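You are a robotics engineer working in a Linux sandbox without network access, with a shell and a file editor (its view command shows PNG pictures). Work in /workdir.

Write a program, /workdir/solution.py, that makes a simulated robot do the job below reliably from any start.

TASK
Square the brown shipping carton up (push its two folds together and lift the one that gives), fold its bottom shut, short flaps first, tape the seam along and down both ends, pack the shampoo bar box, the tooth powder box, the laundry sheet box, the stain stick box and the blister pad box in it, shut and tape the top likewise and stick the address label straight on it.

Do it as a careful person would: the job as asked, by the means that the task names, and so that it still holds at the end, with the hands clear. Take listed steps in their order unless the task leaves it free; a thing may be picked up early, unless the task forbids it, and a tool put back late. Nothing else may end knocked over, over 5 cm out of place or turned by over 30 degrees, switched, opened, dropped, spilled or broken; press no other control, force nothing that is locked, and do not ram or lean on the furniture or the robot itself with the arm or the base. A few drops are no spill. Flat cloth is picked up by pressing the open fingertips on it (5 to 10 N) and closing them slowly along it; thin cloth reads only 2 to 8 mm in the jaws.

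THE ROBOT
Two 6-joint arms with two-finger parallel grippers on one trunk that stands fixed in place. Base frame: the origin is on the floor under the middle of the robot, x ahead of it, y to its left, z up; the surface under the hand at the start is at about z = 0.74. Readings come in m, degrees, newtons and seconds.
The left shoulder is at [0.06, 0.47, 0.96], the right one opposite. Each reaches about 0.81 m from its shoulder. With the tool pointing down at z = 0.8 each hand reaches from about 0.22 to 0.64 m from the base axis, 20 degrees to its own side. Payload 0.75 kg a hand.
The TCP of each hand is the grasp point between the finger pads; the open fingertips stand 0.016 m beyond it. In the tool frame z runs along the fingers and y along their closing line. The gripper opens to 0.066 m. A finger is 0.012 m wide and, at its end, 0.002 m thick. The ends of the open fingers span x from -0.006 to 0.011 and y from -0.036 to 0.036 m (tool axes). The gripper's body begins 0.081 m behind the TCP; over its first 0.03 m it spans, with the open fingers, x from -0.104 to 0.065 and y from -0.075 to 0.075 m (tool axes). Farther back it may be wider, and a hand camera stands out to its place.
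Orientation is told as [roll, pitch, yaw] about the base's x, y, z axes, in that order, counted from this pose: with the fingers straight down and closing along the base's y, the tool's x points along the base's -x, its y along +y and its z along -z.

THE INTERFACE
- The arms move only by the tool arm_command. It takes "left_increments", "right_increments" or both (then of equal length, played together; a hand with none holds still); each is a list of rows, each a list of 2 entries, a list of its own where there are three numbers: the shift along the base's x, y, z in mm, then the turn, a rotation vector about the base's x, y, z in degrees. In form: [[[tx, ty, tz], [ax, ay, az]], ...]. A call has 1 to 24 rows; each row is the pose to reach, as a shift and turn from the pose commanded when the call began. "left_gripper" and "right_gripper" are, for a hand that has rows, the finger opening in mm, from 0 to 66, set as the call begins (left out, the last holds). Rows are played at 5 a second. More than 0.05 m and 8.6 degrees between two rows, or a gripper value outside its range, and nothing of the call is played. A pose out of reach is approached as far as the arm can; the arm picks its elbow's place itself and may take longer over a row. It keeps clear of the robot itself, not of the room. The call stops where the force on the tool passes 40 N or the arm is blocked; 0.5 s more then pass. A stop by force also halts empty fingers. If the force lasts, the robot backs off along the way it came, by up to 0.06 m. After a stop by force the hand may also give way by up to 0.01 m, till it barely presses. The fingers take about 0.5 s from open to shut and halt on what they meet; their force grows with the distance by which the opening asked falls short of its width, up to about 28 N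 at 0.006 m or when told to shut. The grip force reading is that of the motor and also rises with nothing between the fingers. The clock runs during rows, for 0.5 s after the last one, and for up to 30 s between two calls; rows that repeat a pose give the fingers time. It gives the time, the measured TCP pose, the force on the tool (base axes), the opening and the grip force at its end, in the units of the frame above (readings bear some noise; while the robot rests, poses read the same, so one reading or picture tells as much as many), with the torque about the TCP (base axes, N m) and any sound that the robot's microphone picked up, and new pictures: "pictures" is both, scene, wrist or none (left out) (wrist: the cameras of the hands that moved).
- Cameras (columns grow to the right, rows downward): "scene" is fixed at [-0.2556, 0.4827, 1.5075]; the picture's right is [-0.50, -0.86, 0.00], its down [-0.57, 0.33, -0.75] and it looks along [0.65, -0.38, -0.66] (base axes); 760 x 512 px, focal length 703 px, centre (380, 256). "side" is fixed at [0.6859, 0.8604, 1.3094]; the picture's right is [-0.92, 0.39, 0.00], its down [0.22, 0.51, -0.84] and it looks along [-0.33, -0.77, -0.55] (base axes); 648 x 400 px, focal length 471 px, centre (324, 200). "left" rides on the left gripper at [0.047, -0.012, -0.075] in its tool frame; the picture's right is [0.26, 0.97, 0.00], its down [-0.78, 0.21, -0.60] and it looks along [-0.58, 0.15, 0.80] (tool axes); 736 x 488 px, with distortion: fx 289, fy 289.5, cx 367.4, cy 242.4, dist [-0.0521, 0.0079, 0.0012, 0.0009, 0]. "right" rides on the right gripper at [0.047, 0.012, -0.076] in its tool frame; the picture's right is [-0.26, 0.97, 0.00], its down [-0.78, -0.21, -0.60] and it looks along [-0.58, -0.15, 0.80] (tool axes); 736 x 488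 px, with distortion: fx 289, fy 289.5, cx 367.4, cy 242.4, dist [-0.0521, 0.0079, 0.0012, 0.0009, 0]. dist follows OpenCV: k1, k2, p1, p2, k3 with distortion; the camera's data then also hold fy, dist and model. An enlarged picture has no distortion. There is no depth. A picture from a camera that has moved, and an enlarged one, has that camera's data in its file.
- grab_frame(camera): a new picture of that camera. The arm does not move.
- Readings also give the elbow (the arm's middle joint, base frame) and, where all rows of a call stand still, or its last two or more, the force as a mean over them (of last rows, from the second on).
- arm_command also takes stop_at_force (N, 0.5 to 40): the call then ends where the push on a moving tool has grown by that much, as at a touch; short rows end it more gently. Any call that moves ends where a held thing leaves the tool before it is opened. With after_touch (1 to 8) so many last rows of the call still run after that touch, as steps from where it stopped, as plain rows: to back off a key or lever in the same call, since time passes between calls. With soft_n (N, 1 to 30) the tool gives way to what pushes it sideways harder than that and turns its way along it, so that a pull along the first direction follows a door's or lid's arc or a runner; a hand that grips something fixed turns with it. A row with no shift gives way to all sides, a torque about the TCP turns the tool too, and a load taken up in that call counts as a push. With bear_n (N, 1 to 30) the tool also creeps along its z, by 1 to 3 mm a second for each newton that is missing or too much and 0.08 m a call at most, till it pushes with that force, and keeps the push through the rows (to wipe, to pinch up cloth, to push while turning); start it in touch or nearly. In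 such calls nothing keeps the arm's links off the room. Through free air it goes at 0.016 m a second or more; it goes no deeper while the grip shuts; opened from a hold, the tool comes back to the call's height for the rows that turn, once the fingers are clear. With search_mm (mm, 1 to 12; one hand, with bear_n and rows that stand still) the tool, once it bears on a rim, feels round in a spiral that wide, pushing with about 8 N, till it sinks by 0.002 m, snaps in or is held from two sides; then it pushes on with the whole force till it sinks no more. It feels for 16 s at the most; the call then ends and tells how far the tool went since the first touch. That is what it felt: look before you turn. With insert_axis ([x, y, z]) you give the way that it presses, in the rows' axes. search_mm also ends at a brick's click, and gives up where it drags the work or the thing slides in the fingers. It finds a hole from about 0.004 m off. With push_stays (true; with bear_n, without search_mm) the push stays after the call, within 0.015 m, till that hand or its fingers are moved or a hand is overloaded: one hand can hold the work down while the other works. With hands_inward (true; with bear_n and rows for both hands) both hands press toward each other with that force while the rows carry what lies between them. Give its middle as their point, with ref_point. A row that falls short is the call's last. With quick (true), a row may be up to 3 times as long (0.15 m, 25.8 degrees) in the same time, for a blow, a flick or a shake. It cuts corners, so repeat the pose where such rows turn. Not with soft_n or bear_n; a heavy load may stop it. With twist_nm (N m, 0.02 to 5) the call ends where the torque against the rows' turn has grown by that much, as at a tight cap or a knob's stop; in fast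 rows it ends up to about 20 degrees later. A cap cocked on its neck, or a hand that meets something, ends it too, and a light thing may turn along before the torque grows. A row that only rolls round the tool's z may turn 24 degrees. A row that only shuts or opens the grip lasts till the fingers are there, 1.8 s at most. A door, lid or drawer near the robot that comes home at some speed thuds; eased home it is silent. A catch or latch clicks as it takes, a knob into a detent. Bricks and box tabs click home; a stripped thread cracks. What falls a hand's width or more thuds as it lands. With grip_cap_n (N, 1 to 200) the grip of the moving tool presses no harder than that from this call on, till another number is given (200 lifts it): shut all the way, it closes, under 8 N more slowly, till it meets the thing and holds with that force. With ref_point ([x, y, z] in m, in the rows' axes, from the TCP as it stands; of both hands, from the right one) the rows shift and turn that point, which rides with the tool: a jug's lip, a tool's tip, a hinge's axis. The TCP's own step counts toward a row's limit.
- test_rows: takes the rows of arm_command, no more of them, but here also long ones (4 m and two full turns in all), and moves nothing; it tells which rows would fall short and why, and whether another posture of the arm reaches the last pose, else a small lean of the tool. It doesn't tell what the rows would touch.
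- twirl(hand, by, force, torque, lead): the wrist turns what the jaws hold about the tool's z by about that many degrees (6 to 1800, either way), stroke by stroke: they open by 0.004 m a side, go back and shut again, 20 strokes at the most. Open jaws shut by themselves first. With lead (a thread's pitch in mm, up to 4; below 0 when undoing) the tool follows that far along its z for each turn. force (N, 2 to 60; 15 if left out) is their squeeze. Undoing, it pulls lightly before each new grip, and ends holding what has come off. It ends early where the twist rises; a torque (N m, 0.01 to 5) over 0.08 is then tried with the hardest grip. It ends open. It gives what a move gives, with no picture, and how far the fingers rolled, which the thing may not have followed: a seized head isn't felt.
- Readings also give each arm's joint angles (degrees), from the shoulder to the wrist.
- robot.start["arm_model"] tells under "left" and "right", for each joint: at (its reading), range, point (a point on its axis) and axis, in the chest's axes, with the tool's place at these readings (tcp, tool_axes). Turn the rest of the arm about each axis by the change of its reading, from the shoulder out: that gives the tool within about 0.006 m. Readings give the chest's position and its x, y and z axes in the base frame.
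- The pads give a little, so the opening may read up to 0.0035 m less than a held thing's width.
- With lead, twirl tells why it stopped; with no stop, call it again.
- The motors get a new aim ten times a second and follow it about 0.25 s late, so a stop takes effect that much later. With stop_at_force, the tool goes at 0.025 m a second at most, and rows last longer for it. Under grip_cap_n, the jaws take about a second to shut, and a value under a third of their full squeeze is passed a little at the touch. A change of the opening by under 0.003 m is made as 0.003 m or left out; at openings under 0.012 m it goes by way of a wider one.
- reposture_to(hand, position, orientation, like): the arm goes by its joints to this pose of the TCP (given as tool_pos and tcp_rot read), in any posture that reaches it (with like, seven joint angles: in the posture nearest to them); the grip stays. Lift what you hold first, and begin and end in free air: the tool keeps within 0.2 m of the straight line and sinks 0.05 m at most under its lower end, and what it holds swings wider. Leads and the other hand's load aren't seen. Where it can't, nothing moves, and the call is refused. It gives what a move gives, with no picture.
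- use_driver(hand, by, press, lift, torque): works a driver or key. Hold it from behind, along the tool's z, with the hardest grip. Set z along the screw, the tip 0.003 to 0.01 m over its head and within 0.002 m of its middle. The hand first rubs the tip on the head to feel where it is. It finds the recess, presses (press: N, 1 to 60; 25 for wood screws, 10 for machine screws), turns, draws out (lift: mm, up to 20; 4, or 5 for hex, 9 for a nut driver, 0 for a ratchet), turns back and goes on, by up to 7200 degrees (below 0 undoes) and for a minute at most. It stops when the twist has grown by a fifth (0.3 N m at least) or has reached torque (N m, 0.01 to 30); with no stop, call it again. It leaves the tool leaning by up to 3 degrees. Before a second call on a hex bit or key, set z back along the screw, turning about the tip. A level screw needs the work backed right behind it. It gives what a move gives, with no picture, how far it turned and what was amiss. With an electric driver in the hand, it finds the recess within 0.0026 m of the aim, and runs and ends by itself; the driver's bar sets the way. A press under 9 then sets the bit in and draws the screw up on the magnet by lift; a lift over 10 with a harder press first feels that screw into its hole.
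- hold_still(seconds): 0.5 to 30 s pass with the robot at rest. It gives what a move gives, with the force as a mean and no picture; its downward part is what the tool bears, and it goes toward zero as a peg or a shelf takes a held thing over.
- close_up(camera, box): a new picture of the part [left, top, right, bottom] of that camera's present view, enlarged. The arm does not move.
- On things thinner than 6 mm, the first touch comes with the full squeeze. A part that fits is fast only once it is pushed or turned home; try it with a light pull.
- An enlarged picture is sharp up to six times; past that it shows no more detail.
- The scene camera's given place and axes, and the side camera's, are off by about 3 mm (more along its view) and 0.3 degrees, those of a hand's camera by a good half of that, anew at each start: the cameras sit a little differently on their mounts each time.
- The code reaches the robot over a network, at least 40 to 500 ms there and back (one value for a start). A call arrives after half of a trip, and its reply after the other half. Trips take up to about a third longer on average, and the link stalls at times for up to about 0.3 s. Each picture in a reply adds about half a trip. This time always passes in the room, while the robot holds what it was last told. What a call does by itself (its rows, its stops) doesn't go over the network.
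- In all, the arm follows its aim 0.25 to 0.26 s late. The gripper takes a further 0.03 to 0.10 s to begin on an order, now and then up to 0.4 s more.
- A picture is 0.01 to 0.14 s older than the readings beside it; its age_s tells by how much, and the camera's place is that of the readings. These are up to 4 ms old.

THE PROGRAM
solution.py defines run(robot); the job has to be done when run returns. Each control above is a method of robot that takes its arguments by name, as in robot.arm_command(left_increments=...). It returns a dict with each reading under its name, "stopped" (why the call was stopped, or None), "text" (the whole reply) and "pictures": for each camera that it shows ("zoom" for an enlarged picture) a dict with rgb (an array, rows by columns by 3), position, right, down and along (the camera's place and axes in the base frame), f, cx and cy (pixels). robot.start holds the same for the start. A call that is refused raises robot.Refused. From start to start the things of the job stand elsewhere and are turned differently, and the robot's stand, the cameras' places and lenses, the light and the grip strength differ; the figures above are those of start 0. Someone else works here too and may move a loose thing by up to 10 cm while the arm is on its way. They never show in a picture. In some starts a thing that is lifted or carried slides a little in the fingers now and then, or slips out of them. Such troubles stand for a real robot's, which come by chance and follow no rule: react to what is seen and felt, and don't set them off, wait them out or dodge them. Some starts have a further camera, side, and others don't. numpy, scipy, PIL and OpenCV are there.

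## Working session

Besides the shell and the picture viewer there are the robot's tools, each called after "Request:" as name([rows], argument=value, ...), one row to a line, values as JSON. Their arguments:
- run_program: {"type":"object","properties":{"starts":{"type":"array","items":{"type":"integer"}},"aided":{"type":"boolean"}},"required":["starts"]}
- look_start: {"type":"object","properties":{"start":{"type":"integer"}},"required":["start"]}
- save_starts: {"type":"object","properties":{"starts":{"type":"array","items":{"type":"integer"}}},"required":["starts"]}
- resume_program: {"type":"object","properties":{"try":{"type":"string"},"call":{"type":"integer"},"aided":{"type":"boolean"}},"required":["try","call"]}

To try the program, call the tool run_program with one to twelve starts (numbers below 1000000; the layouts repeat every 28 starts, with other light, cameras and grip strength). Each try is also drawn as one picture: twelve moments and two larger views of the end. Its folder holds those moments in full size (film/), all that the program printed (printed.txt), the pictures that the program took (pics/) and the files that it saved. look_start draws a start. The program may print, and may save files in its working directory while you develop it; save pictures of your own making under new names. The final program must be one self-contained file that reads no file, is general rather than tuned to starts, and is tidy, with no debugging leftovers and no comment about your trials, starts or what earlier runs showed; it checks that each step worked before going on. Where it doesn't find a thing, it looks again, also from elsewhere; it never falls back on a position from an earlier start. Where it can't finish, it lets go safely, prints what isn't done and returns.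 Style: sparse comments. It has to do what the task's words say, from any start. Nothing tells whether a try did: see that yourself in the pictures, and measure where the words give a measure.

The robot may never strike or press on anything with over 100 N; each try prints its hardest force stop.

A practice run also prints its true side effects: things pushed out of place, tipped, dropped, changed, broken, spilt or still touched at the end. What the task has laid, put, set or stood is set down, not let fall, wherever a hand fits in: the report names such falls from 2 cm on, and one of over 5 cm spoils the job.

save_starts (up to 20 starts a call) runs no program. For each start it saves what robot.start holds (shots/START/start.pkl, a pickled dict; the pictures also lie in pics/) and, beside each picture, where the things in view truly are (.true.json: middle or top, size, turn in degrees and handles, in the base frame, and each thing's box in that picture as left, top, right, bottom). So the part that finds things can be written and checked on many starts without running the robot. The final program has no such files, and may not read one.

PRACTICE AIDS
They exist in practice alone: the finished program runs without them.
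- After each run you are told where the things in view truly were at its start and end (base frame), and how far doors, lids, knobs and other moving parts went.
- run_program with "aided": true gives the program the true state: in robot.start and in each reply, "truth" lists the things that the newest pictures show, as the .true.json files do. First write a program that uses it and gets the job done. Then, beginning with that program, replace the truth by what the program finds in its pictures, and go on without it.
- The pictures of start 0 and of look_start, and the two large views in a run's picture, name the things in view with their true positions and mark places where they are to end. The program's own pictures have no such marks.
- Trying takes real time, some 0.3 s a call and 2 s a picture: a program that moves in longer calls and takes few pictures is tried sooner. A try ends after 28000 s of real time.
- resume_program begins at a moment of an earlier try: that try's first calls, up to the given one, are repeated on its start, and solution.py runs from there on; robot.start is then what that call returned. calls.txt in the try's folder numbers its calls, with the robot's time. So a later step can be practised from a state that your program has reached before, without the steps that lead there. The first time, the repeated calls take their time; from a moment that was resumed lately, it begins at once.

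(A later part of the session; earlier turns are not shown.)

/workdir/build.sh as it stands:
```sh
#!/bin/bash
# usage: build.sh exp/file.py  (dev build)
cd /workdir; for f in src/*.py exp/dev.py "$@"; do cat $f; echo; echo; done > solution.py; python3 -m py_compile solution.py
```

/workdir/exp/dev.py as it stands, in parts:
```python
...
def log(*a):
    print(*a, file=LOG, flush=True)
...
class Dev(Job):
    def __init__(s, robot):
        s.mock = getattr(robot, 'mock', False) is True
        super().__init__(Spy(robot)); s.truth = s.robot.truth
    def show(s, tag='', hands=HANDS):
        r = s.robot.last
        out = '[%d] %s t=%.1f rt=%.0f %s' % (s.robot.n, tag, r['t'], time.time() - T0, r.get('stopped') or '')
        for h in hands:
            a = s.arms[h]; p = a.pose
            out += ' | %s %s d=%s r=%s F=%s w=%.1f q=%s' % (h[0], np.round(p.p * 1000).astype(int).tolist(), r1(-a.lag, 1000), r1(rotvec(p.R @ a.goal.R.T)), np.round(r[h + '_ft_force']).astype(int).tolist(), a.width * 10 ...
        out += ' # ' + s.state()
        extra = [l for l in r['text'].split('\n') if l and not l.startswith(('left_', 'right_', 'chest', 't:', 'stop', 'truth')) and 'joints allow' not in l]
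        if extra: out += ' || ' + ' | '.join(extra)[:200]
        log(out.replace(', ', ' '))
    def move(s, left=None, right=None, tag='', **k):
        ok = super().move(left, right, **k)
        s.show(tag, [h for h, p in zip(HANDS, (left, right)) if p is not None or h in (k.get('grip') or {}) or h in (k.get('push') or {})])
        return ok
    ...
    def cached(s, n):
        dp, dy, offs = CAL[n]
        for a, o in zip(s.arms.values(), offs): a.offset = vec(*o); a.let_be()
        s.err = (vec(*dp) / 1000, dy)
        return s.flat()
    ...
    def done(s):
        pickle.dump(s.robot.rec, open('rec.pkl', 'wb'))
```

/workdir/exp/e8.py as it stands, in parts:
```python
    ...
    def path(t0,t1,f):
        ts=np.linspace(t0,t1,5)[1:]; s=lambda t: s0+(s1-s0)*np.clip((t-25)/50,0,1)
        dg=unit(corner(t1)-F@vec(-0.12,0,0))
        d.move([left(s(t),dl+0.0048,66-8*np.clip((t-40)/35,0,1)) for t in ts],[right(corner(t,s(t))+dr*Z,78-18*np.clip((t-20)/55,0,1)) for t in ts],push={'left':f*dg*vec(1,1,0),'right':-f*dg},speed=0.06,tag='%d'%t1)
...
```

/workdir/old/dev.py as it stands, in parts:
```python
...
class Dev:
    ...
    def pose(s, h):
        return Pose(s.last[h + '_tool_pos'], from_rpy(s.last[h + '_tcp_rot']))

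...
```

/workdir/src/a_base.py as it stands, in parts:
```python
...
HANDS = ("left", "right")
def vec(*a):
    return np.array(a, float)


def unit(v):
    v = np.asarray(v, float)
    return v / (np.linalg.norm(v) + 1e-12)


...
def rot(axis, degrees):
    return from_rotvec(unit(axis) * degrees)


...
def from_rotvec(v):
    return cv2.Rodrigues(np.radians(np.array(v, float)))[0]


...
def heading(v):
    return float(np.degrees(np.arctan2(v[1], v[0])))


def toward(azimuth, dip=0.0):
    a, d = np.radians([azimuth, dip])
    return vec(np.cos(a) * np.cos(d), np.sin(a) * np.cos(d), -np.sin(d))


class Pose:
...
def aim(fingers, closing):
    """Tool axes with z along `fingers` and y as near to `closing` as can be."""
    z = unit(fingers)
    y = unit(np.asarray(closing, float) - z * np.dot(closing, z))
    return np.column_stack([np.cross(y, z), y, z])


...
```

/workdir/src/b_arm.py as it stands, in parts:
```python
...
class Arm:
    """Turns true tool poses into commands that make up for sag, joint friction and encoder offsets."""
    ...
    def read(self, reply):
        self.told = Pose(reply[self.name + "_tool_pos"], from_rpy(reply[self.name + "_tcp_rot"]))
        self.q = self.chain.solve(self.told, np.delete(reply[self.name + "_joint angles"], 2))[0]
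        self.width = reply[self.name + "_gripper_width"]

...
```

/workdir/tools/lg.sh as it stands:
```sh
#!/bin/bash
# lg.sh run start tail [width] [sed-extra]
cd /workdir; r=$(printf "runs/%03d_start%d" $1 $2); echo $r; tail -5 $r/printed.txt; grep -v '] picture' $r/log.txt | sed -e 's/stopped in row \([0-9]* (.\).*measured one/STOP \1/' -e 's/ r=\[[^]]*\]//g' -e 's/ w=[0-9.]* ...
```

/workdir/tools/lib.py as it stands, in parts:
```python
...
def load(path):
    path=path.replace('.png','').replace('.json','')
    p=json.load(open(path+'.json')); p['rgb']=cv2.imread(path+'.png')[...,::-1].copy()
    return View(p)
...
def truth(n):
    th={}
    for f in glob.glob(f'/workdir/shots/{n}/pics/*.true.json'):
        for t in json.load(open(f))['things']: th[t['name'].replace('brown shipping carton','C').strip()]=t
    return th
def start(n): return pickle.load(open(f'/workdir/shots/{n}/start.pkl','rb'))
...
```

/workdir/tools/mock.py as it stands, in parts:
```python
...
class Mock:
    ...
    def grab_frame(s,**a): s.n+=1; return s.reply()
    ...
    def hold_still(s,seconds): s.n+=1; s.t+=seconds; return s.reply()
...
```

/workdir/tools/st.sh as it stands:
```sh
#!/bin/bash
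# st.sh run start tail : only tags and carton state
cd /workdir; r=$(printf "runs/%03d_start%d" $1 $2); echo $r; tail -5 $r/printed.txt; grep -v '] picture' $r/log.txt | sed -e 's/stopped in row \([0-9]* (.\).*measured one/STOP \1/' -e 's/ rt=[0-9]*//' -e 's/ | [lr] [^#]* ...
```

```bash
cd /workdir; for s in 9 12 5 22; do tools/st.sh 18 $s 40 100; done
```

```text
runs/018_start9
10:56:05 9
[1] t=3.7 # lw=2.0 C=[447 91 742]/-94/0
[2] t=5.3 # lw=2.0 C=[447 91 742]/-94/0
[3] touch t=7.2 # lw=2.0 C=[447 91 742]/-94/0
dz [2.4, 1.1]
[4] t=8.6 # lw=2.0 C=[447 91 742]/-94/0
[5] t=9.4 # lw=2.0 C=[447 91 742]/-94/0
[6] in 9.4 t=10.9 # lw=2.0 C=[447 92 742]/-94/0
[7] p7 t=12.4 # lw=2.0 C=[447 94 742]/-94/0
heights [3.9, 11.4]
[8] lift t=13.8 # lw=2.0 C=[446 71 742]/-96/0
[9] p10 t=15.0 # lw=2.0 C=[448 63 742]/-97/0
[10] p13 t=16.1 # lw=2.0 C=[447 55 742]/-98/0
[11] p16 t=17.2 # lw=2.0 C=[445 47 742]/-97/0
[13] down t=19.1 # lw=2.0 C=[445 47 743]/-97/1
[14] t=20.3 # btf=-1.1 lw=2.0 C=[446 40 745]/-96/2
[15] t=23.2 # btf=-1.5 lw=2.0 rbf=0.5 C=[369 -2 746]/-79/2
[16] t=24.1 # btf=-1.8 lw=2.0 rbf=0.5 C=[369 -2 746]/-79/2
[17] in 8.0 t=25.6 # btf=-2.6 lw=2.0 rbf=0.5 C=[368 -3 746]/-79/2
[18] p7 t=27.1 # btf=-2.1 lw=2.0 rbf=0.5 C=[363 10 746]/-79/2
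heights [5.2, 9.0]
[19] lift t=28.5 # btf=-1.2 lw=2.0 rbf=0.5 C=[363 10 742]/-79/0
[20] p10 t=29.8 # btf=-1.2 lw=2.0 rbf=0.5 C=[363 8 742]/-79/0
[21] p13 t=30.9 # btf=-1.2 lw=2.0 rbf=0.5 C=[360 2 742]/-78/0
[22] p16 t=31.9 # btf=-1.2 lw=2.0 rbf=0.5 C=[357 -4 742]/-77/0
[24] down t=33.8 # btf=-1.6 lw=2.0 rbf=0.5 C=[356 -5 746]/-77/2
[25] t=35.1 # btf=-2.4 lw=2.0 rbf=0.5 C=[358 -8 746]/-77/2
[27] t=41.5 # btf=-1.4 lw=2.0 rbf=0.5 C=[355 -28 745]/-75/2
[28] t=42.3 # btf=-1.4 lw=2.0 rbf=0.5 C=[355 -29 744]/-75/1
[29] in 11.0 t=43.8 # btf=-1.4 lw=2.0 rbf=0.5 C=[354 -29 746]/-75/2
[30] p7 t=45.2 # btf=-1.4 lw=2.0 rbf=0.5 C=[347 -19 745]/-74/2
heights [6.7, 10.1]
[31] lift t=46.7 # btf=-1.3 lw=2.0 rbf=0.5 C=[348 -20 742]/-74/0
[32] p10 t=47.8 # btf=-1.3 lw=2.0 rbf=0.5 C=[348 -20 742]/-74/0
[33] p13 t=48.8 # btf=-1.3 lw=2.0 rbf=0.5 C=[348 -20 742]/-74/0
[34] p16 t=49.9 # btf=-1.3 lw=2.0 rbf=0.5 C=[348 -20 742]/-74/0
[36] down t=51.8 # btf=-1.3 lw=2.0 rbf=0.5 C=[348 -20 743]/-74/0
[37] t=53.1 # btf=-1.3 lw=2.0 rbf=0.5 C=[348 -23 745]/-74/2
runs/018_start12
10:56:06 12
[1] t=3.6 # lw=2.0 C=[463 98 742]/-92/0
[2] t=5.2 # lw=2.0 C=[463 98 742]/-92/0
[3] touch t=7.0 # lw=2.0 C=[463 98 742]/-92/0
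dz [1.4, -5.9]
[4] t=8.0 # lw=2.0 C=[463 98 742]/-92/0
[5] t=8.8 # lw=2.0 C=[463 98 742]/-92/0
[6] in 8.0 t=10.2 # lw=2.0 C=[463 98 742]/-92/0
[7] p7 t=11.6 # lw=2.0 C=[466 77 742]/-95/0
heights [4.3, 10.4]
[8] lift t=13.0 # lw=2.0 C=[466 77 742]/-95/0
[9] p10 t=14.1 # lw=2.0 C=[464 73 742]/-95/0
[10] p13 t=15.1 # lw=2.0 C=[463 68 742]/-94/0
[11] p16 t=16.1 # lw=2.0 C=[461 61 742]/-93/0
[13] down t=17.9 # lw=2.0 C=[461 61 742]/-92/0
[14] t=19.1 # lw=2.0 C=[461 61 742]/-92/0
[15] t=21.5 # lw=2.0 C=[461 60 742]/-92/0
[16] t=22.2 # lw=2.0 C=[461 60 742]/-92/0
[17] in 11.0 t=23.6 # lw=2.0 C=[460 60 742]/-92/0
[18] p7 t=25.1 # lw=2.0 C=[452 39 742]/-89/0
heights [3.7, 10.5]
[19] lift t=26.5 # lw=2.0 C=[452 39 742]/-89/0
[20] p10 t=27.5 # lw=2.0 C=[448 29 743]/-89/1
[21] p13 t=28.5 # lw=2.0 C=[444 21 743]/-88/1
[22] p16 t=29.5 # lw=2.0 C=[441 16 743]/-88/1
[24] down t=31.2 # lw=2.0 C=[442 16 742]/-88/0
[25] t=32.4 # lw=2.0 C=[442 16 742]/-88/0
[26] t=35.0 # lw=2.0 C=[441 16 742]/-88/0
[27] t=35.9 # lw=2.0 C=[441 16 742]/-88/0
[28] in 9.4 t=37.3 # lw=2.0 C=[441 16 742]/-88/0
[29] p7 t=38.7 # lw=2.0 C=[433 11 742]/-86/0
heights [3.4, 10.1]
[30] lift t=40.1 # lw=2.0 C=[433 11 742]/-86/0
[31] p10 t=41.1 # lw=2.0 C=[433 11 742]/-86/0
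[32] p13 t=42.1 # lw=2.0 C=[433 11 742]/-86/0
[33] p16 t=43.1 # lw=2.0 C=[433 11 742]/-86/0
[35] down t=44.8 # lw=2.0 C=[432 11 742]/-85/0
[36] t=46.3 # lw=2.0 C=[432 11 742]/-85/0
runs/018_start5
[3] touch t=7.2 # lw=2.0 C=[361 37 742]/-93/0
dz [0.6, 1.8]
[4] t=8.6 # lw=2.0 C=[361 37 742]/-93/0
[5] t=9.4 # lw=2.0 C=[361 37 742]/-93/0
[6] in 11.0 t=10.9 # lw=2.0 C=[361 37 742]/-93/0
[7] p7 t=12.3 # lw=2.0 C=[352 27 743]/-91/0
heights [3.8, 13.7]
[8] lift t=13.7 # lw=2.0 C=[353 27 743]/-91/0
[9] p10 t=14.8 # lw=2.0 C=[351 21 743]/-90/1
[10] p13 t=15.8 # lw=2.0 C=[348 14 743]/-89/1
[11] p16 t=16.8 # lw=2.0 C=[346 8 744]/-88/1
[13] down t=18.7 # lw=2.0 C=[346 8 742]/-88/0
[14] t=19.9 # lw=2.0 C=[346 7 743]/-88/1
[15] t=22.2 # lw=2.0 C=[344 6 742]/-87/0
[16] t=23.0 # lw=2.0 C=[344 6 742]/-87/0
[17] in 9.4 t=24.4 # lw=2.0 C=[344 6 742]/-87/0
[18] p7 t=25.9 # lw=2.0 C=[346 6 743]/-88/0
heights [3.3, 8.4]
[19] lift t=27.3 # lw=2.8 C=[347 6 749]/-88/3
[20] p10 t=28.4 # lw=10.1 C=[347 6 743]/-88/0
[22] 30 t=30.4 # lw=22.8 C=[347 6 748]/-88/2
[23] 55 t=32.5 # lw=54.5 C=[348 -4 743]/-88/1
[24] 78 t=34.3 # lw=78.4 C=[349 -12 744]/-88/1
[26] press t=35.5 # lw=78.7 C=[349 -12 744]/-88/1
[27] left off t=37.2 # lw=68.2 C=[347 17 750]/-87/1
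[28] t=39.6 # lw=17.6 C=[346 68 742]/-89/0
[30] 90 t=41.2 # fbf=0.5 ftf=0.6 lw=17.6 C=[346 68 742]/-89/0
[31] 105 t=43.1 # fbf=0.5 ftf=0.6 lw=17.6 C=[346 68 742]/-89/0
[32] 120 t=44.9 # fbf=0.5 ftf=0.6 lw=17.6 C=[346 68 742]/-89/0
[33] 130 t=46.4 # fbf=0.5 ftf=0.6 lw=17.6 C=[346 68 742]/-89/0
[35] back 116 t=48.2 # fbf=0.5 ftf=0.6 lw=17.6 C=[346 68 742]/-89/0
[36] back 102 t=49.9 # fbf=0.5 ftf=0.6 lw=17.6 C=[346 68 742]/-89/0
[37] back 88 t=51.5 # fbf=0.5 ftf=0.6 lw=17.6 C=[346 68 742]/-89/0
[38] back 74 t=53.2 # fbf=0.5 ftf=0.6 lw=17.6 C=[346 68 742]/-89/0
[39] back 60 t=54.9 # fbf=0.5 ftf=0.6 lw=17.6 C=[346 68 742]/-89/0
[40] back 46 t=56.5 # fbf=0.5 ftf=0.6 lw=17.6 C=[346 68 742]/-89/0
[41] back 32 t=58.1 # fbf=0.5 ftf=0.6 lw=17.6 C=[346 68 742]/-89/0
[42] off t=60.0 # fbf=0.5 ftf=0.6 lw=17.6 C=[346 68 742]/-89/0
[43] off t=61.8 # fbf=0.5 ftf=0.6 lw=17.6 C=[346 68 742]/-89/0
[45] end t=65.6 # fbf=0.5 ftf=0.6 lw=17.6 C=[346 68 742]/-89/0
runs/018_start22
10:56:07 22
[1] t=3.9 # lw=2.0 C=[402 41 742]/-86/0
[2] t=5.6 # lw=2.0 C=[402 41 742]/-86/0
[3] touch t=7.6 # lw=2.0 C=[402 41 742]/-86/0
dz [0.7, 2.4]
[4] t=8.9 # lw=2.0 C=[402 41 742]/-86/0
[5] t=10.0 # lw=2.0 C=[402 41 742]/-86/0
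[6] in 9.4 t=11.5 # lw=2.0 C=[402 41 742]/-86/0
[7] p7 t=13.1 # lw=2.0 C=[400 42 742]/-86/0
heights [3.6, 8.8]
[8] lift t=14.6 # lw=3.6 C=[400 42 748]/-86/3
[9] p10 t=15.9 # lw=10.7 C=[400 42 742]/-86/0
[11] 30 t=18.2 # lw=24.7 C=[401 42 747]/-86/2
[12] 55 t=20.4 # lw=55.2 C=[403 30 743]/-86/1
[13] 78 t=22.4 # lw=79.3 C=[403 20 744]/-86/1
[15] press t=23.8 # lw=79.4 C=[403 20 744]/-86/1
[16] left off t=25.6 # lw=69.3 C=[400 48 750]/-86/1
[17] t=28.2 # lw=20.4 C=[384 88 742]/-86/0
[19] 90 t=30.2 # lw=20.4 C=[384 88 742]/-86/0
[20] 105 t=32.1 # lw=20.4 C=[384 88 742]/-86/0
[21] 120 t=34.0 # ftf=1.0 lw=20.4 C=[384 88 742]/-86/0
[22] 150 t=36.8 # fbf=1.0 ftf=1.0 lw=20.4 C=[384 88 742]/-86/0
[24] back 136 t=38.9 # fbf=1.0 ftf=1.0 lw=20.4 C=[384 88 742]/-86/0
[25] back 122 t=40.6 # fbf=1.0 ftf=1.0 lw=20.4 C=[384 88 742]/-86/0
[26] back 108 t=42.3 # fbf=1.0 ftf=1.0 lw=20.4 C=[384 88 742]/-86/0
[27] back 94 t=44.0 # fbf=1.0 ftf=1.0 lw=20.4 C=[384 88 742]/-86/0
[28] back 80 t=45.8 # fbf=1.0 ftf=1.0 lw=20.4 C=[384 88 742]/-86/0
[29] back 66 t=47.5 # fbf=1.0 ftf=1.0 lw=20.4 C=[384 88 742]/-86/0
[30] back 52 t=49.3 # fbf=1.0 ftf=1.0 lw=20.4 C=[384 88 742]/-86/0
[31] back 38 t=51.0 # fbf=1.0 ftf=1.0 lw=20.4 C=[384 88 742]/-86/0
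[32] off t=53.0 # fbf=1.0 ftf=1.0 lw=20.4 C=[384 88 742]/-86/0
[33] off t=54.9 # fbf=1.0 ftf=1.0 lw=20.4 C=[384 88 742]/-86/0
[35] end t=59.0 # fbf=1.0 ftf=1.0 lw=20.4 C=[384 88 742]/-86/0
```

```bash
cd /workdir; sed -n 1,20p runs/018_start22/calls.txt | cut -c1-140; ls runs/018_start22; tools/lg.sh 18 22 34 210 | sed -n 7,18p; tools/lg.sh 18 12 60 200 | sed -n 3,11p; tools/lg.sh 18 9 60 200 | sed -n 5,13p
```

```text
1 3.9 s arm_command
2 5.6 s arm_command
3 7.6 s arm_command
4 8.9 s arm_command
5 10.0 s arm_command
6 11.5 s arm_command
7 13.1 s arm_command
8 14.6 s arm_command
9 15.9 s arm_command
10 16.1 s close_up
11 18.2 s arm_command
12 20.4 s arm_command
13 22.4 s arm_command
14 22.6 s close_up
15 23.8 s arm_command
16 25.6 s arm_command
17 28.2 s arm_command
18 28.4 s close_up
19 30.2 s arm_command
20 32.1 s arm_command
calls.txt
film
film.png
log.txt
pics
printed.txt
rec.pkl
solution.py
[4] t=8.9 | l [395 189 756] d=[0.5 0.6 -1.3] F=[6 -4 -7] | r [423 -224 771] d=[-0.2 -1.0 -3.5] F=[2 1 -6] # lw=2.0 C=[402 41 742]/-86/0
[5] t=10.0 | l [395 189 758] d=[0.2 0.3 -0.2] F=[7 -3 -5] | r [424 -222 775] d=[0.4 0.8 1.2] F=[7 4 -3] # lw=2.0 C=[402 41 742]/-86/0
[6] in 9.4 t=11.5 | l [395 178 757] d=[0.3 0.5 0.2] F=[-5 4 3] | r [424 -217 774] d=[0.4 -0.1 -0.1] F=[-7 -4 1] # lw=2.0 C=[402 41 742]/-86/0
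[7] p7 t=13.1 | l [394 178 756] d=[-1.5 0.1 -0.8] F=[-5 11 7] | r [423 -217 773] d=[-0.5 -0.2 -0.7] F=[-4 -11 -1] # lw=2.0 C=[400 42 742]/-86/0
heights [3.6, 8.8]
[8] lift t=14.6 | r [424 -216 797] d=[0.7 -2.1 -0.7] F=[1 -8 -6] # lw=3.6 C=[400 42 748]/-86/3
[9] p10 t=15.9 | l [394 178 756] d=[-1.4 0.3 -1.2] F=[-4 16 4] | r [423 -216 798] d=[0.3 -2.1 -0.1] F=[1 -14 -4] # lw=10.7 C=[400 42 742]/-86/0
[11] 30 t=18.2 | l [394 178 756] d=[-0.9 2.1 -1.1] F=[-6 10 7] | r [424 -200 853] d=[1.8 -3.5 -1.4] F=[0 -5 -5] # lw=24.7 C=[401 42 747]/-86/2
[12] 55 t=20.4 | l [397 167 756] d=[1.2 2.9 -0.3] F=[1 5 5] | r [419 -163 911] d=[-0.7 0.4 -1.2] F=[1 -2 -4] # lw=55.2 C=[403 30 743]/-86/1
[13] 78 t=22.4 | l [398 158 756] d=[1.6 3.6 0.8] F=[0 6 7] | r [415 -113 942] d=[-1.5 2.1 -0.0] F=[-7 -6 0] # lw=79.3 C=[403 20 744]/-86/1
[15] press t=23.8 | r [415 -112 944] d=[-0.9 0.3 0.8] F=[-3 -4 4] # lw=79.4 C=[403 20 744]/-86/1
[16] left off t=25.6 | l [395 186 762] d=[0.6 1.7 -3.0] F=[7 -4 -8] # lw=69.3 C=[400 48 750]/-86/1
[1] t=3.6 | l [468 240 840] d=[-1.6 -0.5 -1.3] F=[-7 3 1] | r [457 -172 854] d=[-0.1 0.2 -2.3] F=[8 5 -2] # lw=2.0 C=[463 98 742]/-92/0
[2] t=5.2 | l [468 241 764] d=[-1.9 0.3 -1.5] F=[-4 1 4] | r [458 -172 775] d=[0.8 0.3 -2.7] F=[2 1 3] # lw=2.0 C=[463 98 742]/-92/0
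[3] touch t=7.0 | l [469 240 757] d=[-0.4 0.0 4.4] F=[-14 8 16] | r [456 -173 757] d=[-0.6 -0.3 -3.4] F=[2 1 3] # lw=2.0 C=[463 98 742]/-92/0
dz [1.4, -5.9]
[4] t=8.0 | l [468 240 758] d=[-1.2 0.0 -0.1] F=[8 -2 -6] | r [455 -175 760] d=[-1.9 -2.3 -4.8] F=[3 3 -5] # lw=2.0 C=[463 98 742]/-92/0
[5] t=8.8 | l [470 241 758] d=[0.4 1.0 -0.6] F=[-2 2 -1] | r [458 -172 766] d=[1.5 0.9 1.2] F=[8 5 -5] # lw=2.0 C=[463 98 742]/-92/0
[6] in 8.0 t=10.2 | l [471 239 757] d=[2.1 9.4 -0.3] F=[-12 10 12] | r [459 -164 766] d=[2.2 2.6 1.7] F=[-4 -4 2] # lw=2.0 C=[463 98 742]/-92/0
[7] p7 t=11.6 | l [460 210 757] d=[-9.6 -19.5 -0.3] F=[-3 1 2] | r [448 -145 767] d=[-8.7 21.3 2.9] F=[0 0 -1] # lw=2.0 C=[466 77 742]/-95/0
heights [4.3, 10.4]
[3] touch t=7.2 | l [455 234 758] d=[0.5 0.6 5.4] F=[-11 7 18] | r [424 -179 764] d=[-0.5 -0.3 3.6] F=[-7 -5 18] # lw=2.0 C=[447 91 742]/-94/0
dz [2.4, 1.1]
[4] t=8.6 | l [454 235 760] d=[-1.1 1.3 0.5] F=[4 -2 -5] | r [423 -180 769] d=[-1.5 -1.7 -4.2] F=[2 1 -5] # lw=2.0 C=[447 91 742]/-94/0
[5] t=9.4 | l [455 233 759] d=[0.5 -0.7 -0.8] F=[-6 3 2] | r [425 -178 774] d=[0.5 0.8 1.3] F=[8 5 -4] # lw=2.0 C=[447 91 742]/-94/0
[6] in 9.4 t=10.9 | l [459 229 758] d=[4.7 7.0 -0.3] F=[-7 8 8] | r [427 -173 775] d=[1.9 -0.5 2.0] F=[-6 -4 2] # lw=2.0 C=[447 92 742]/-94/0
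[7] p7 t=12.4 | l [458 225 758] d=[4.1 2.7 -0.6] F=[-3 11 7] | r [427 -172 775] d=[1.9 0.7 2.1] F=[-2 -10 2] # lw=2.0 C=[447 94 742]/-94/0
heights [3.9, 11.4]
[8] lift t=13.8 | r [417 -151 801] d=[-8.3 18.8 4.0] F=[0 0 -6] # lw=2.0 C=[446 71 742]/-96/0
[9] p10 t=15.0 | l [441 197 758] d=[-13.0 -25.3 -0.5] F=[-2 2 1] | r [415 -145 804] d=[-10.5 24.9 7.0] F=[5 3 -5] # lw=2.0 C=[448 63 742]/-97/0
```

```bash
cd /workdir; python3 - <<'E'
s=open('exp/dev.py').read()
s=s.replace("""        log(out.replace(', ', ' '))
""","""        log(out.replace(', ', ' '))
        s.states[s.robot.n] = s.freeze()
""")
s=s.replace("s.truth = s.robot.truth\n","s.truth = s.robot.truth; s.states = {}; s.keep = {}\n",1)
s=s.replace("""        pickle.dump(s.robot.rec, open('rec.pkl', 'wb'))""","""        pickle.dump(s.robot.rec, open('rec.pkl', 'wb')); pickle.dump(s.states, open('states.pkl', 'wb'))
    def freeze(s):
        def plain(v):
            if isinstance(v, Pose): return ('Pose', v.p.tolist(), v.R.tolist())
            if isinstance(v, np.ndarray): return ('arr', v.tolist())
            if isinstance(v, dict): return {k: plain(x) for k, x in v.items()}
            if isinstance(v, (list, tuple)): return [plain(x) for x in v]
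            return v.item() if isinstance(v, np.generic) else v
        arms = {h: {k: v for k, v in vars(a).items() if k not in ('chain', 'told', 'q', 'width')} for h, a in s.arms.items()}
        return plain(dict(arms=arms, keep=s.keep, n=s.robot.n, truth=s.truth))
    def thaw(s, state):
        def back(v):
            if isinstance(v, tuple): return Pose(v[1], v[2]) if v[0] == 'Pose' else np.array(v[1])
            if isinstance(v, dict): return {k: back(x) for k, x in v.items()}
            return [back(x) for x in v] if isinstance(v, list) else v
        state = back(state)
        for h, a in s.arms.items(): vars(a).update(state['arms'][h])
        s.keep, s.robot.n = state['keep'], state['n']
        for k, v in state['truth'].items(): s.truth.setdefault(k, v)""")
open('exp/dev.py','w').write(s)
E
cat > tools/ckpt.py <<'E'
"""ckpt.py RUN START CALL [...] -> exp/state.py"""
import sys,pickle,glob
a=list(map(int,sys.argv[1:])); out={}
for r,s,c in zip(a[::3],a[1::3],a[2::3]):
    d=glob.glob('/workdir/runs/%03d_start%d*'%(r,s))[0]
    st=pickle.load(open(d+'/states.pkl','rb'))
    k=max(n for n in st if n<=c); x=st[k]; x['n']=c; out[s]=x; print(d,k)
open('/workdir/exp/state.py','w').write('STATES = %r\n'%out)
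E
python3 - <<'E'
import sys; sys.path.insert(0,'/workdir/tools')
from lib import *
rec=pickle.load(open('/workdir/runs/018_start22/rec.pkl','rb')); st=start(22)
out={}
for h in HANDS:
    p=Arm(h,st).sent
    for n,k,r in rec[:13]:
        rows=k.get(h+'_increments')
        if rows: p=Pose(p.p+np.array(rows[-1][0])/1000,from_rotvec(rows[-1][1])@p.R)
    out[h]=(p.p.tolist(),p.R.tolist()); print(p.p,rec[12][2][h+'_tool_pos'])
open('/workdir/exp/state.py','w').write('SENT=%r\n'%out)
E
cat > exp/e9.py <<'E'
def tip_at(p,R,x=0.0025,y=0): return Pose(p-R@vec(x,y,0.016),R)
def run(robot):
    log(list(robot.start.keys()), list(robot.start.get('pictures',{})))
    try: log('read', len(open('/workdir/exp/e9.py').read()))
    except Exception as ex: log('no read', ex)
    import os; log(os.getcwd())
    d=Dev(robot); log(time.strftime('%H:%M:%S'))
    try:
        F=d.cached(22); L,Rt=d.left,d.right; e,a=F.R[:,0],F.R[:,1]
        for h,arm in d.arms.items(): arm.sent=Pose(*SENT[h])
        def tool(dirn,dip,closing,xside):
            R=aim(toward(heading(dirn),dip),closing)
            return R if R[:,0]@xside>0 else R@rot(Z,180)
        sy=-np.sign(tool(-e,70,Z,-a)[2,1]); Rt.point=vec(0.0025,sy*0.0325,0.016)
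        F=Pose(F.p+e*((L.pose@vec(0.0075,0,0.016)-F@vec(-0.1195,0,0))@e),F.R)
        left=lambda s,h,dip=66: tip_at(F@vec(-0.12+s,0,h),tool(e,dip,a,e),0.0075)
        right=lambda p,dip=78: tip_at(p,tool(-e,dip,Z,-a),0.0025,sy*0.0325)
        corner=lambda th: F@vec(0.12+0.17*np.cos(np.radians(th)),0,0.0035+0.17*np.sin(np.radians(th))+0.0024)
        def go(t0,t1,f,out=0.0,**k):
            ts=np.linspace(t0,t1,4)[1:]; dg=unit(corner(t1)-F@vec(-0.12,0,0))
            n=vec(0,0,0)
            d.move([left(0,0.0055,np.interp(t,[40,75,90],[66,58,51])) for t in ts],[right(corner(t)+out*e,np.interp(t,[20,75],[78,60])) for t in ts],push={'left':f*dg*vec(1,1,0),'right':-f*dg},speed=0.05,tag='%d'%t1,**k)
        def release(t):
            while t>15:
                go(t,t-12,0); t-=12
                if d.theta>t+7: break
            d.robot.hold_still(seconds=2); d.show('rest',[])
            return t
        L.push=3*e; Rt.push=-3*unit(corner(78)-F@vec(-0.12,0,0))
        go(78,79,2)
        t=release(79)
        go(t,50,2); go(50,78,2); go(78,92,2)
        d.robot.hold_still(seconds=15); d.show('held',[])
        t=release(92)
        d.robot.hold_still(seconds=8); d.show('rest',[]); d.robot.grab_frame(camera='scene')
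    finally: d.done()
E
./build.sh exp/state.py exp/e9.py
```

```text
[0.4  0.15 0.76] [0.4029, 0.1569, 0.7607]
[ 0.41 -0.11  0.95] [0.4128, -0.1154, 0.9381]
```

Request:
resume_program(try="018_start22", call=13, aided=true)

```text
start 22: the program ran to its end; ended at 84 s after 22 calls; force stops 0; side effects: wj carton back is still touched; picture: runs/019_start22/film.png
truly, at the start (base frame, m): brown shipping carton middle [0.402, 0.041, 0.742], turned -86.0 degrees; shampoo bar box middle [0.338, 0.303, 0.757], turned 49.0 degrees; brown shipping carton inside top [0.358, 0.038, 0.828], turned -86.0 degrees; tooth powder box middle [0.333, 0.446, 0.758], turned 85.0 degrees; laundry sheet box middle [0.433, 0.28, 0.755], turned -88.0 degrees; stain stick box middle [0.668, 0.173, 0.756], turned 108.0 degrees; blister pad box middle [0.568, 0.31, 0.753], turned -175.0 degrees; address label middle [0.563, -0.48, 0.815], turned -90.0 degrees; brown shipping carton back bottom flap middle [0.319, -0.134, 0.752], turned to 0.0 degrees (shut 90.0, open 0.0); brown shipping carton front bottom flap middle [0.309, 0.035, 0.742], turned to 0.0 degrees (shut 90.0, open 0.0); brown shipping carton right bottom flap middle [0.326, -0.169, 0.745], turned to -0.0 degrees (shut 90.0, open 0.0); brown shipping carton left bottom flap middle [0.31, 0.07, 0.749], turned to 0.0 degrees (shut 90.0, open 0.0); brown shipping carton back wall middle [0.413, -0.128, 0.752], turned to 178.0 degrees (shut 90.0, open 0.0); brown shipping carton left wall middle [0.4, 0.076, 0.749], turned to 2.0 degrees (shut 90.0, open 0.0); brown shipping carton right wall middle [0.415, -0.164, 0.745], turned to 2.0 degrees (shut 90.0, open 0.0); brown shipping carton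 left top flap middle [0.49, 0.082, 0.749], turned to 0.0 degrees (shut 90.0, open 0.0)
truly, at the end (base frame, m): brown shipping carton middle [0.408, 0.02, 0.742], turned -86.0 degrees; shampoo bar box middle [0.337, 0.305, 0.757], turned 50.0 degrees; brown shipping carton inside top [0.363, 0.017, 0.828], turned -86.0 degrees; tooth powder box middle [0.333, 0.446, 0.758], turned 85.0 degrees; laundry sheet box middle [0.43, 0.28, 0.755], turned -88.0 degrees; stain stick box middle [0.668, 0.173, 0.756], turned 108.0 degrees; blister pad box middle [0.568, 0.31, 0.753], turned -175.0 degrees; address label middle [0.563, -0.48, 0.815], turned -90.0 degrees; brown shipping carton back wall middle [0.419, -0.147, 0.774], turned to 170.5 degrees (shut 90.0, open 0.0); brown shipping carton left wall middle [0.405, 0.056, 0.76], turned to 9.5 degrees (shut 90.0, open 0.0); brown shipping carton right bottom flap middle [0.332, -0.19, 0.756], turned to -0.0 degrees (shut 90.0, open 0.0); brown shipping carton right top flap middle [0.511, -0.178, 0.756], turned to -0.0 degrees (shut 90.0, open 0.0); red tape gun middle [0.467, -0.341, 0.769], turned 10.0 degrees; brown shipping carton back bottom flap middle [0.325, -0.154, 0.774], turned to 0.0 degrees (shut 90.0, open 0.0); brown shipping carton left bottom flap middle [0.315, 0.05, 0.76], turned to 0.0 degrees (shut 90.0, open 0.0); brown shipping carton left top flap middle [0.495, 0.062, 0.76], turned to 0.0 degrees (shut 90.0, open 0.0)
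truly, parts that move: brown shipping carton back bottom flap turns from 90 (shut) to 0 (open) degrees: 0 at the start, 0 to 0 on the way, 0 at the end; brown shipping carton front bottom flap turns from 90 (shut) to 0 (open) degrees: 0 at the start, 0 to 0 on the way, 0 at the end; brown shipping carton right bottom flap turns from 90 (shut) to 0 (open) degrees: -0 at the start, -0 to -0 on the way, -0 at the end; brown shipping carton left bottom flap turns from 90 (shut) to 0 (open) degrees: 0 at the start, 0 to 0 on the way, 0 at the end; brown shipping carton back wall turns from 90 (shut) to 0 (open) degrees: 178 at the start, 81.8 to 178 on the way, 170.5 at the end; brown shipping carton left wall turns from 90 (shut) to 0 (open) degrees: 2 at the start, 2 to 98.2 on the way, 9.5 at the end; brown shipping carton right wall turns from 90 (shut) to 0 (open) degrees: 2 at the start, 2 to 98.2 on the way, 9.6 at the end; brown shipping carton left top flap turns from 90 (shut) to 0 (open) degrees: 0 at the start, 0 to 0 on the way, 0 at the end
```

```bash
cd /workdir; ls runs | tail -2; cat runs/019*/printed.txt | tail; cat runs/019*/log.txt | sed -e 's/ r=\[[^]]*\]//g' -e 's/ w=[0-9.]* q=\[[^]]*\]//g' -e 's/  */ /g' | cut -c1-330
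```

```text
018_start9
019_start22
['stopped', 'text', 't', 'left_tool_pos', 'left_tcp_rot', 'left_ft_force', 'left_ft_torque', 'left_gripper_width', 'left_grip_force', 'left_joint angles', 'left_elbow', 'right_tool_pos', 'right_tcp_rot', 'right_ft_force', 'right_ft_torque', 'right_gripper_width', 'right_grip_force', 'right_joint angles', 'right_elbow', "left joi
read 1969
/workdir/runs/019_start22
11:12:48
[1] 79 t=23.3 rt=94 | l [398 158 756] d=[2.4 0.2 1.1] F=[0 1 5] | r [415 -107 943] d=[-0.5 1.5 0.5] F=[-7 -6 3] # lw=81.2 C=[403 20 744]/-86/1
[2] 67 t=25.0 rt=103 | l [398 158 756] d=[2.2 0.4 0.5] F=[1 1 -3] | r [420 -143 930] d=[2.4 -2.2 -1.5] F=[7 4 1] # lw=67.2 C=[404 20 744]/-86/1
[3] 55 t=26.8 rt=112 | l [398 158 756] d=[1.6 0.9 0.1] F=[-1 1 -5] | r [421 -172 910] d=[1.1 -2.2 -2.6] F=[8 4 -2] # lw=54.5 C=[403 21 743]/-86/1
[4] 43 t=28.6 rt=122 | l [398 158 757] d=[1.6 1.1 -0.1] F=[-1 1 -4] | r [423 -197 885] d=[1.1 -1.4 -2.5] F=[2 0 4] # lw=42.4 C=[403 22 743]/-86/0
[5] 31 t=30.3 rt=132 | l [397 157 757] d=[1.2 0.9 -0.1] F=[-2 2 -4] | r [424 -217 854] d=[1.5 -1.9 -3.5] F=[0 0 3] # lw=29.6 C=[403 21 742]/-86/0
[6] 19 t=32.0 rt=141 | l [397 157 758] d=[1.3 0.4 0.4] F=[-1 1 -5] | r [425 -229 821] d=[1.0 -0.9 -3.0] F=[2 1 3] # lw=21.4 C=[403 21 742]/-86/0
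[7] 7 t=33.8 rt=149 | l [398 156 758] d=[1.5 -0.1 1.1] F=[-1 1 -5] | r [425 -236 787] d=[0.7 0.8 -1.9] F=[2 1 3] # lw=9.5 C=[403 21 742]/-86/0
[8] rest t=36.5 rt=161 # lw=9.3 C=[403 21 742]/-86/0
[9] 50 t=40.2 rt=177 | l [398 156 759] d=[2.1 -1.0 2.8] F=[4 0 1] | r [420 -180 900] d=[-0.8 1.6 -2.8] F=[1 -1 -5] # lw=52.3 C=[404 19 742]/-86/0
[10] 78 t=42.7 rt=191 | l [397 156 755] d=[0.9 -1.7 0.8] F=[0 0 5] | r [415 -111 939] d=[-0.7 0.5 -3.1] F=[-7 -7 -1] # lw=80.5 C=[406 16 743]/-86/0
[11] 92 t=44.5 rt=202 | l [401 153 761] d=[4.9 -5.5 7.8] F=[3 -2 17] | r [413 -70 943] d=[-0.7 0.2 -3.3] F=[-7 -7 -1] # lw=96.4 C=[407 11 744]/-86/1
[12] held t=60.2 rt=300 # lw=98.2 C=[407 7 744]/-87/1
[13] 80 t=62.0 rt=313 | l [398 158 756] d=[1.7 -0.1 1.4] F=[1 1 -2] | r [417 -106 940] d=[1.4 0.2 -3.1] F=[9 6 -1] # lw=81.7 C=[408 18 743]/-86/1
[14] 68 t=63.7 rt=323 | l [397 157 756] d=[1.2 -0.3 0.8] F=[0 1 -3] | r [418 -139 929] d=[0.5 -0.4 -3.6] F=[9 6 -2] # lw=69.8 C=[408 18 742]/-86/0
[15] 56 t=65.5 rt=331 | l [398 157 757] d=[1.9 -0.2 0.4] F=[0 1 -3] | r [420 -169 912] d=[0.6 -0.6 -2.3] F=[5 3 -4] # lw=57.7 C=[408 18 742]/-86/0
[16] 44 t=67.2 rt=339 | l [396 156 757] d=[0.2 -0.5 -0.2] F=[-2 2 -5] | r [421 -193 887] d=[0.1 0.6 -3.2] F=[0 0 4] # lw=46.1 C=[408 18 742]/-86/0
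[17] 32 t=68.9 rt=346 | l [396 156 757] d=[0.2 -0.1 0.1] F=[-2 1 -4] | r [423 -214 857] d=[0.6 -0.4 -3.3] F=[1 0 3] # lw=36.4 C=[408 19 742]/-86/0
[18] 20 t=70.7 rt=354 | l [397 156 758] d=[0.6 -0.5 0.8] F=[-1 1 -3] | r [424 -228 823] d=[0.4 -0.9 -3.0] F=[1 0 3] # lw=22.4 C=[408 20 742]/-86/0
[19] 8 t=72.4 rt=363 | l [397 156 758] d=[1.0 -0.8 1.2] F=[-1 1 -3] | r [424 -236 790] d=[0.3 0.3 -2.3] F=[2 2 4] # lw=10.4 C=[408 20 742]/-86/0
[20] rest t=75.2 rt=374 # lw=10.0 C=[408 20 742]/-86/0
[21] rest t=83.9 rt=410 # lw=9.6 C=[408 20 742]/-86/0
```

```bash
cd /workdir; ls runs/0{03,04,05,06,07,08,09,10,11}*/pics | head -150 | tr '\n' ' '; ls runs/014_start23/pics | tr '\n' ' '; cat tools/mont.py
```

```text
runs/003_start7/pics: 000_left.json 000_left.png 000_right.json 000_right.png 000_scene.json 000_scene.png 000_side.json 000_side.png 001_zoom.json 001_zoom.png 002_zoom.json 002_zoom.png 003_zoom.json 003_zoom.png 004_zoom.json 004_zoom.png 005_zoom.json 005_zoom.png  runs/004_start8/pics: 000_left.json 000_left.png 000_right.json 000_right.png 000_scene.json 000_scene.png 000_side.json 000_side.png 001_zoom.json 001_zoom.png 002_zoom.json 002_zoom.png 003_zoom.json 003_zoom.png 004_zoom.json 004_zoom.png 005_right.json 005_right.png 007_right.json 007_right.png 007_scene.json 007_scene.png 008_right.json 008_right.png  runs/005_start0/pics: 000_left.json 000_left.png 000_right.json 000_right.png 000_scene.json 000_scene.png 000_side.json 000_side.png 011_zoom.json 011_zoom.png 012_zoom.json 012_zoom.png 015_side.json 015_side.png 017_side.json 017_side.png 020_side.json 020_side.png 022_side.json 022_side.png 024_side.json 024_side.png 026_side.json 026_side.png 027_zoom.json 027_zoom.png 028_zoom.json 028_zoom.png  runs/006_start0/pics: 000_left.json 000_left.png 000_right.json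 000_right.png 000_scene.json 000_scene.png 000_side.json 000_side.png 007_side.json 007_side.png 009_side.json 009_side.png 011_side.json 011_side.png 013_side.json 013_side.png 014_zoom.json 014_zoom.png 017_scene.json 017_scene.png 019_scene.json 019_scene.png 021_scene.json 021_scene.png 023_scene.json 023_scene.png 025_scene.json 025_scene.png 027_scene.json 027_scene.png 029_scene.json 029_scene.png 031_scene.json 031_scene.png 033_scene.json 033_scene.png 035_scene.json 035_scene.png 037_scene.json 037_scene.png 038_side.json 038_side.png  runs/007_start3/pics: 000_left.json 000_left.png 000_right.json 000_right.png 000_scene.json 000_scene.png 000_side.json 000_side.png 006_zoom.json 006_zoom.png 007_zoom.json 007_zoom.png 010_scene.json 010_scene.png 011_scene.json 011_scene.png 012_scene.json 012_scene.png 013_zoom.json 013_zoom.png 014_zoom.json 014_zoom.png  runs/008_start12/pics: 000_left.json 000_left.png 000_right.json 000_right.png 000_scene.json 000_left.json 000_left.png 000_right.json 000_right.png 000_scene.json 000_scene.png 000_side.json 000_side.png 002_left.json 002_left.png 003_right.json 003_right.png 006_left.json 006_left.png 007_right.json 007_right.png 009_left.json 009_left.png 010_right.json 010_right.png 014_left.json 014_left.png 015_right.json 015_right.png 028_right.json 028_right.png 033_zoom.json 033_zoom.png 034_zoom.json 034_zoom.png 036_zoom.json 036_zoom.png 037_zoom.json 037_zoom.png 039_zoom.json 039_zoom.png 042_zoom.json 042_zoom.png 044_zoom.json 044_zoom.png 045_zoom.json 045_zoom.png 047_zoom.json 047_zoom.png 050_zoom.json 050_zoom.png 051_zoom.json 051_zoom.png import sys,cv2,numpy as np
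def mont(files,out,cols=2,scale=1.0,labels=None):
    ims=[cv2.imread(f) if isinstance(f,str) else f for f in files]
    ims=[cv2.resize(i,None,fx=scale,fy=scale,interpolation=cv2.INTER_AREA if scale<1 else cv2.INTER_CUBIC) for i in ims]
    h=max(i.shape[0] for i in ims);w=max(i.shape[1] for i in ims)
    rows=(len(ims)+cols-1)//cols
    M=np.zeros((rows*h,cols*w,3),np.uint8)
    for k,i in enumerate(ims):
        r,c=divmod(k,cols);M[r*h:r*h+i.shape[0],c*w:c*w+i.shape[1]]=i
        lab=labels[k] if labels else (files[k].split('/')[-1] if isinstance(files[k],str) else str(k))
        cv2.putText(M,lab,(c*w+4,r*h+14),0,0.45,(0,0,255),1)
    cv2.imwrite(out,M)
if __name__=='__main__':
    mont(sys.argv[4:],sys.argv[1],int(sys.argv[2]),float(sys.argv[3]))
```

```bash
cd /workdir; python3 tools/mont.py view/m.png 3 0.68 runs/004_start8/pics/00{1,2,3,4}_zoom.png runs/004_start8/pics/00{7,8}_right.png runs/014_start23/pics/0{33,34,36}_zoom.png
```

```text
(no output)
```

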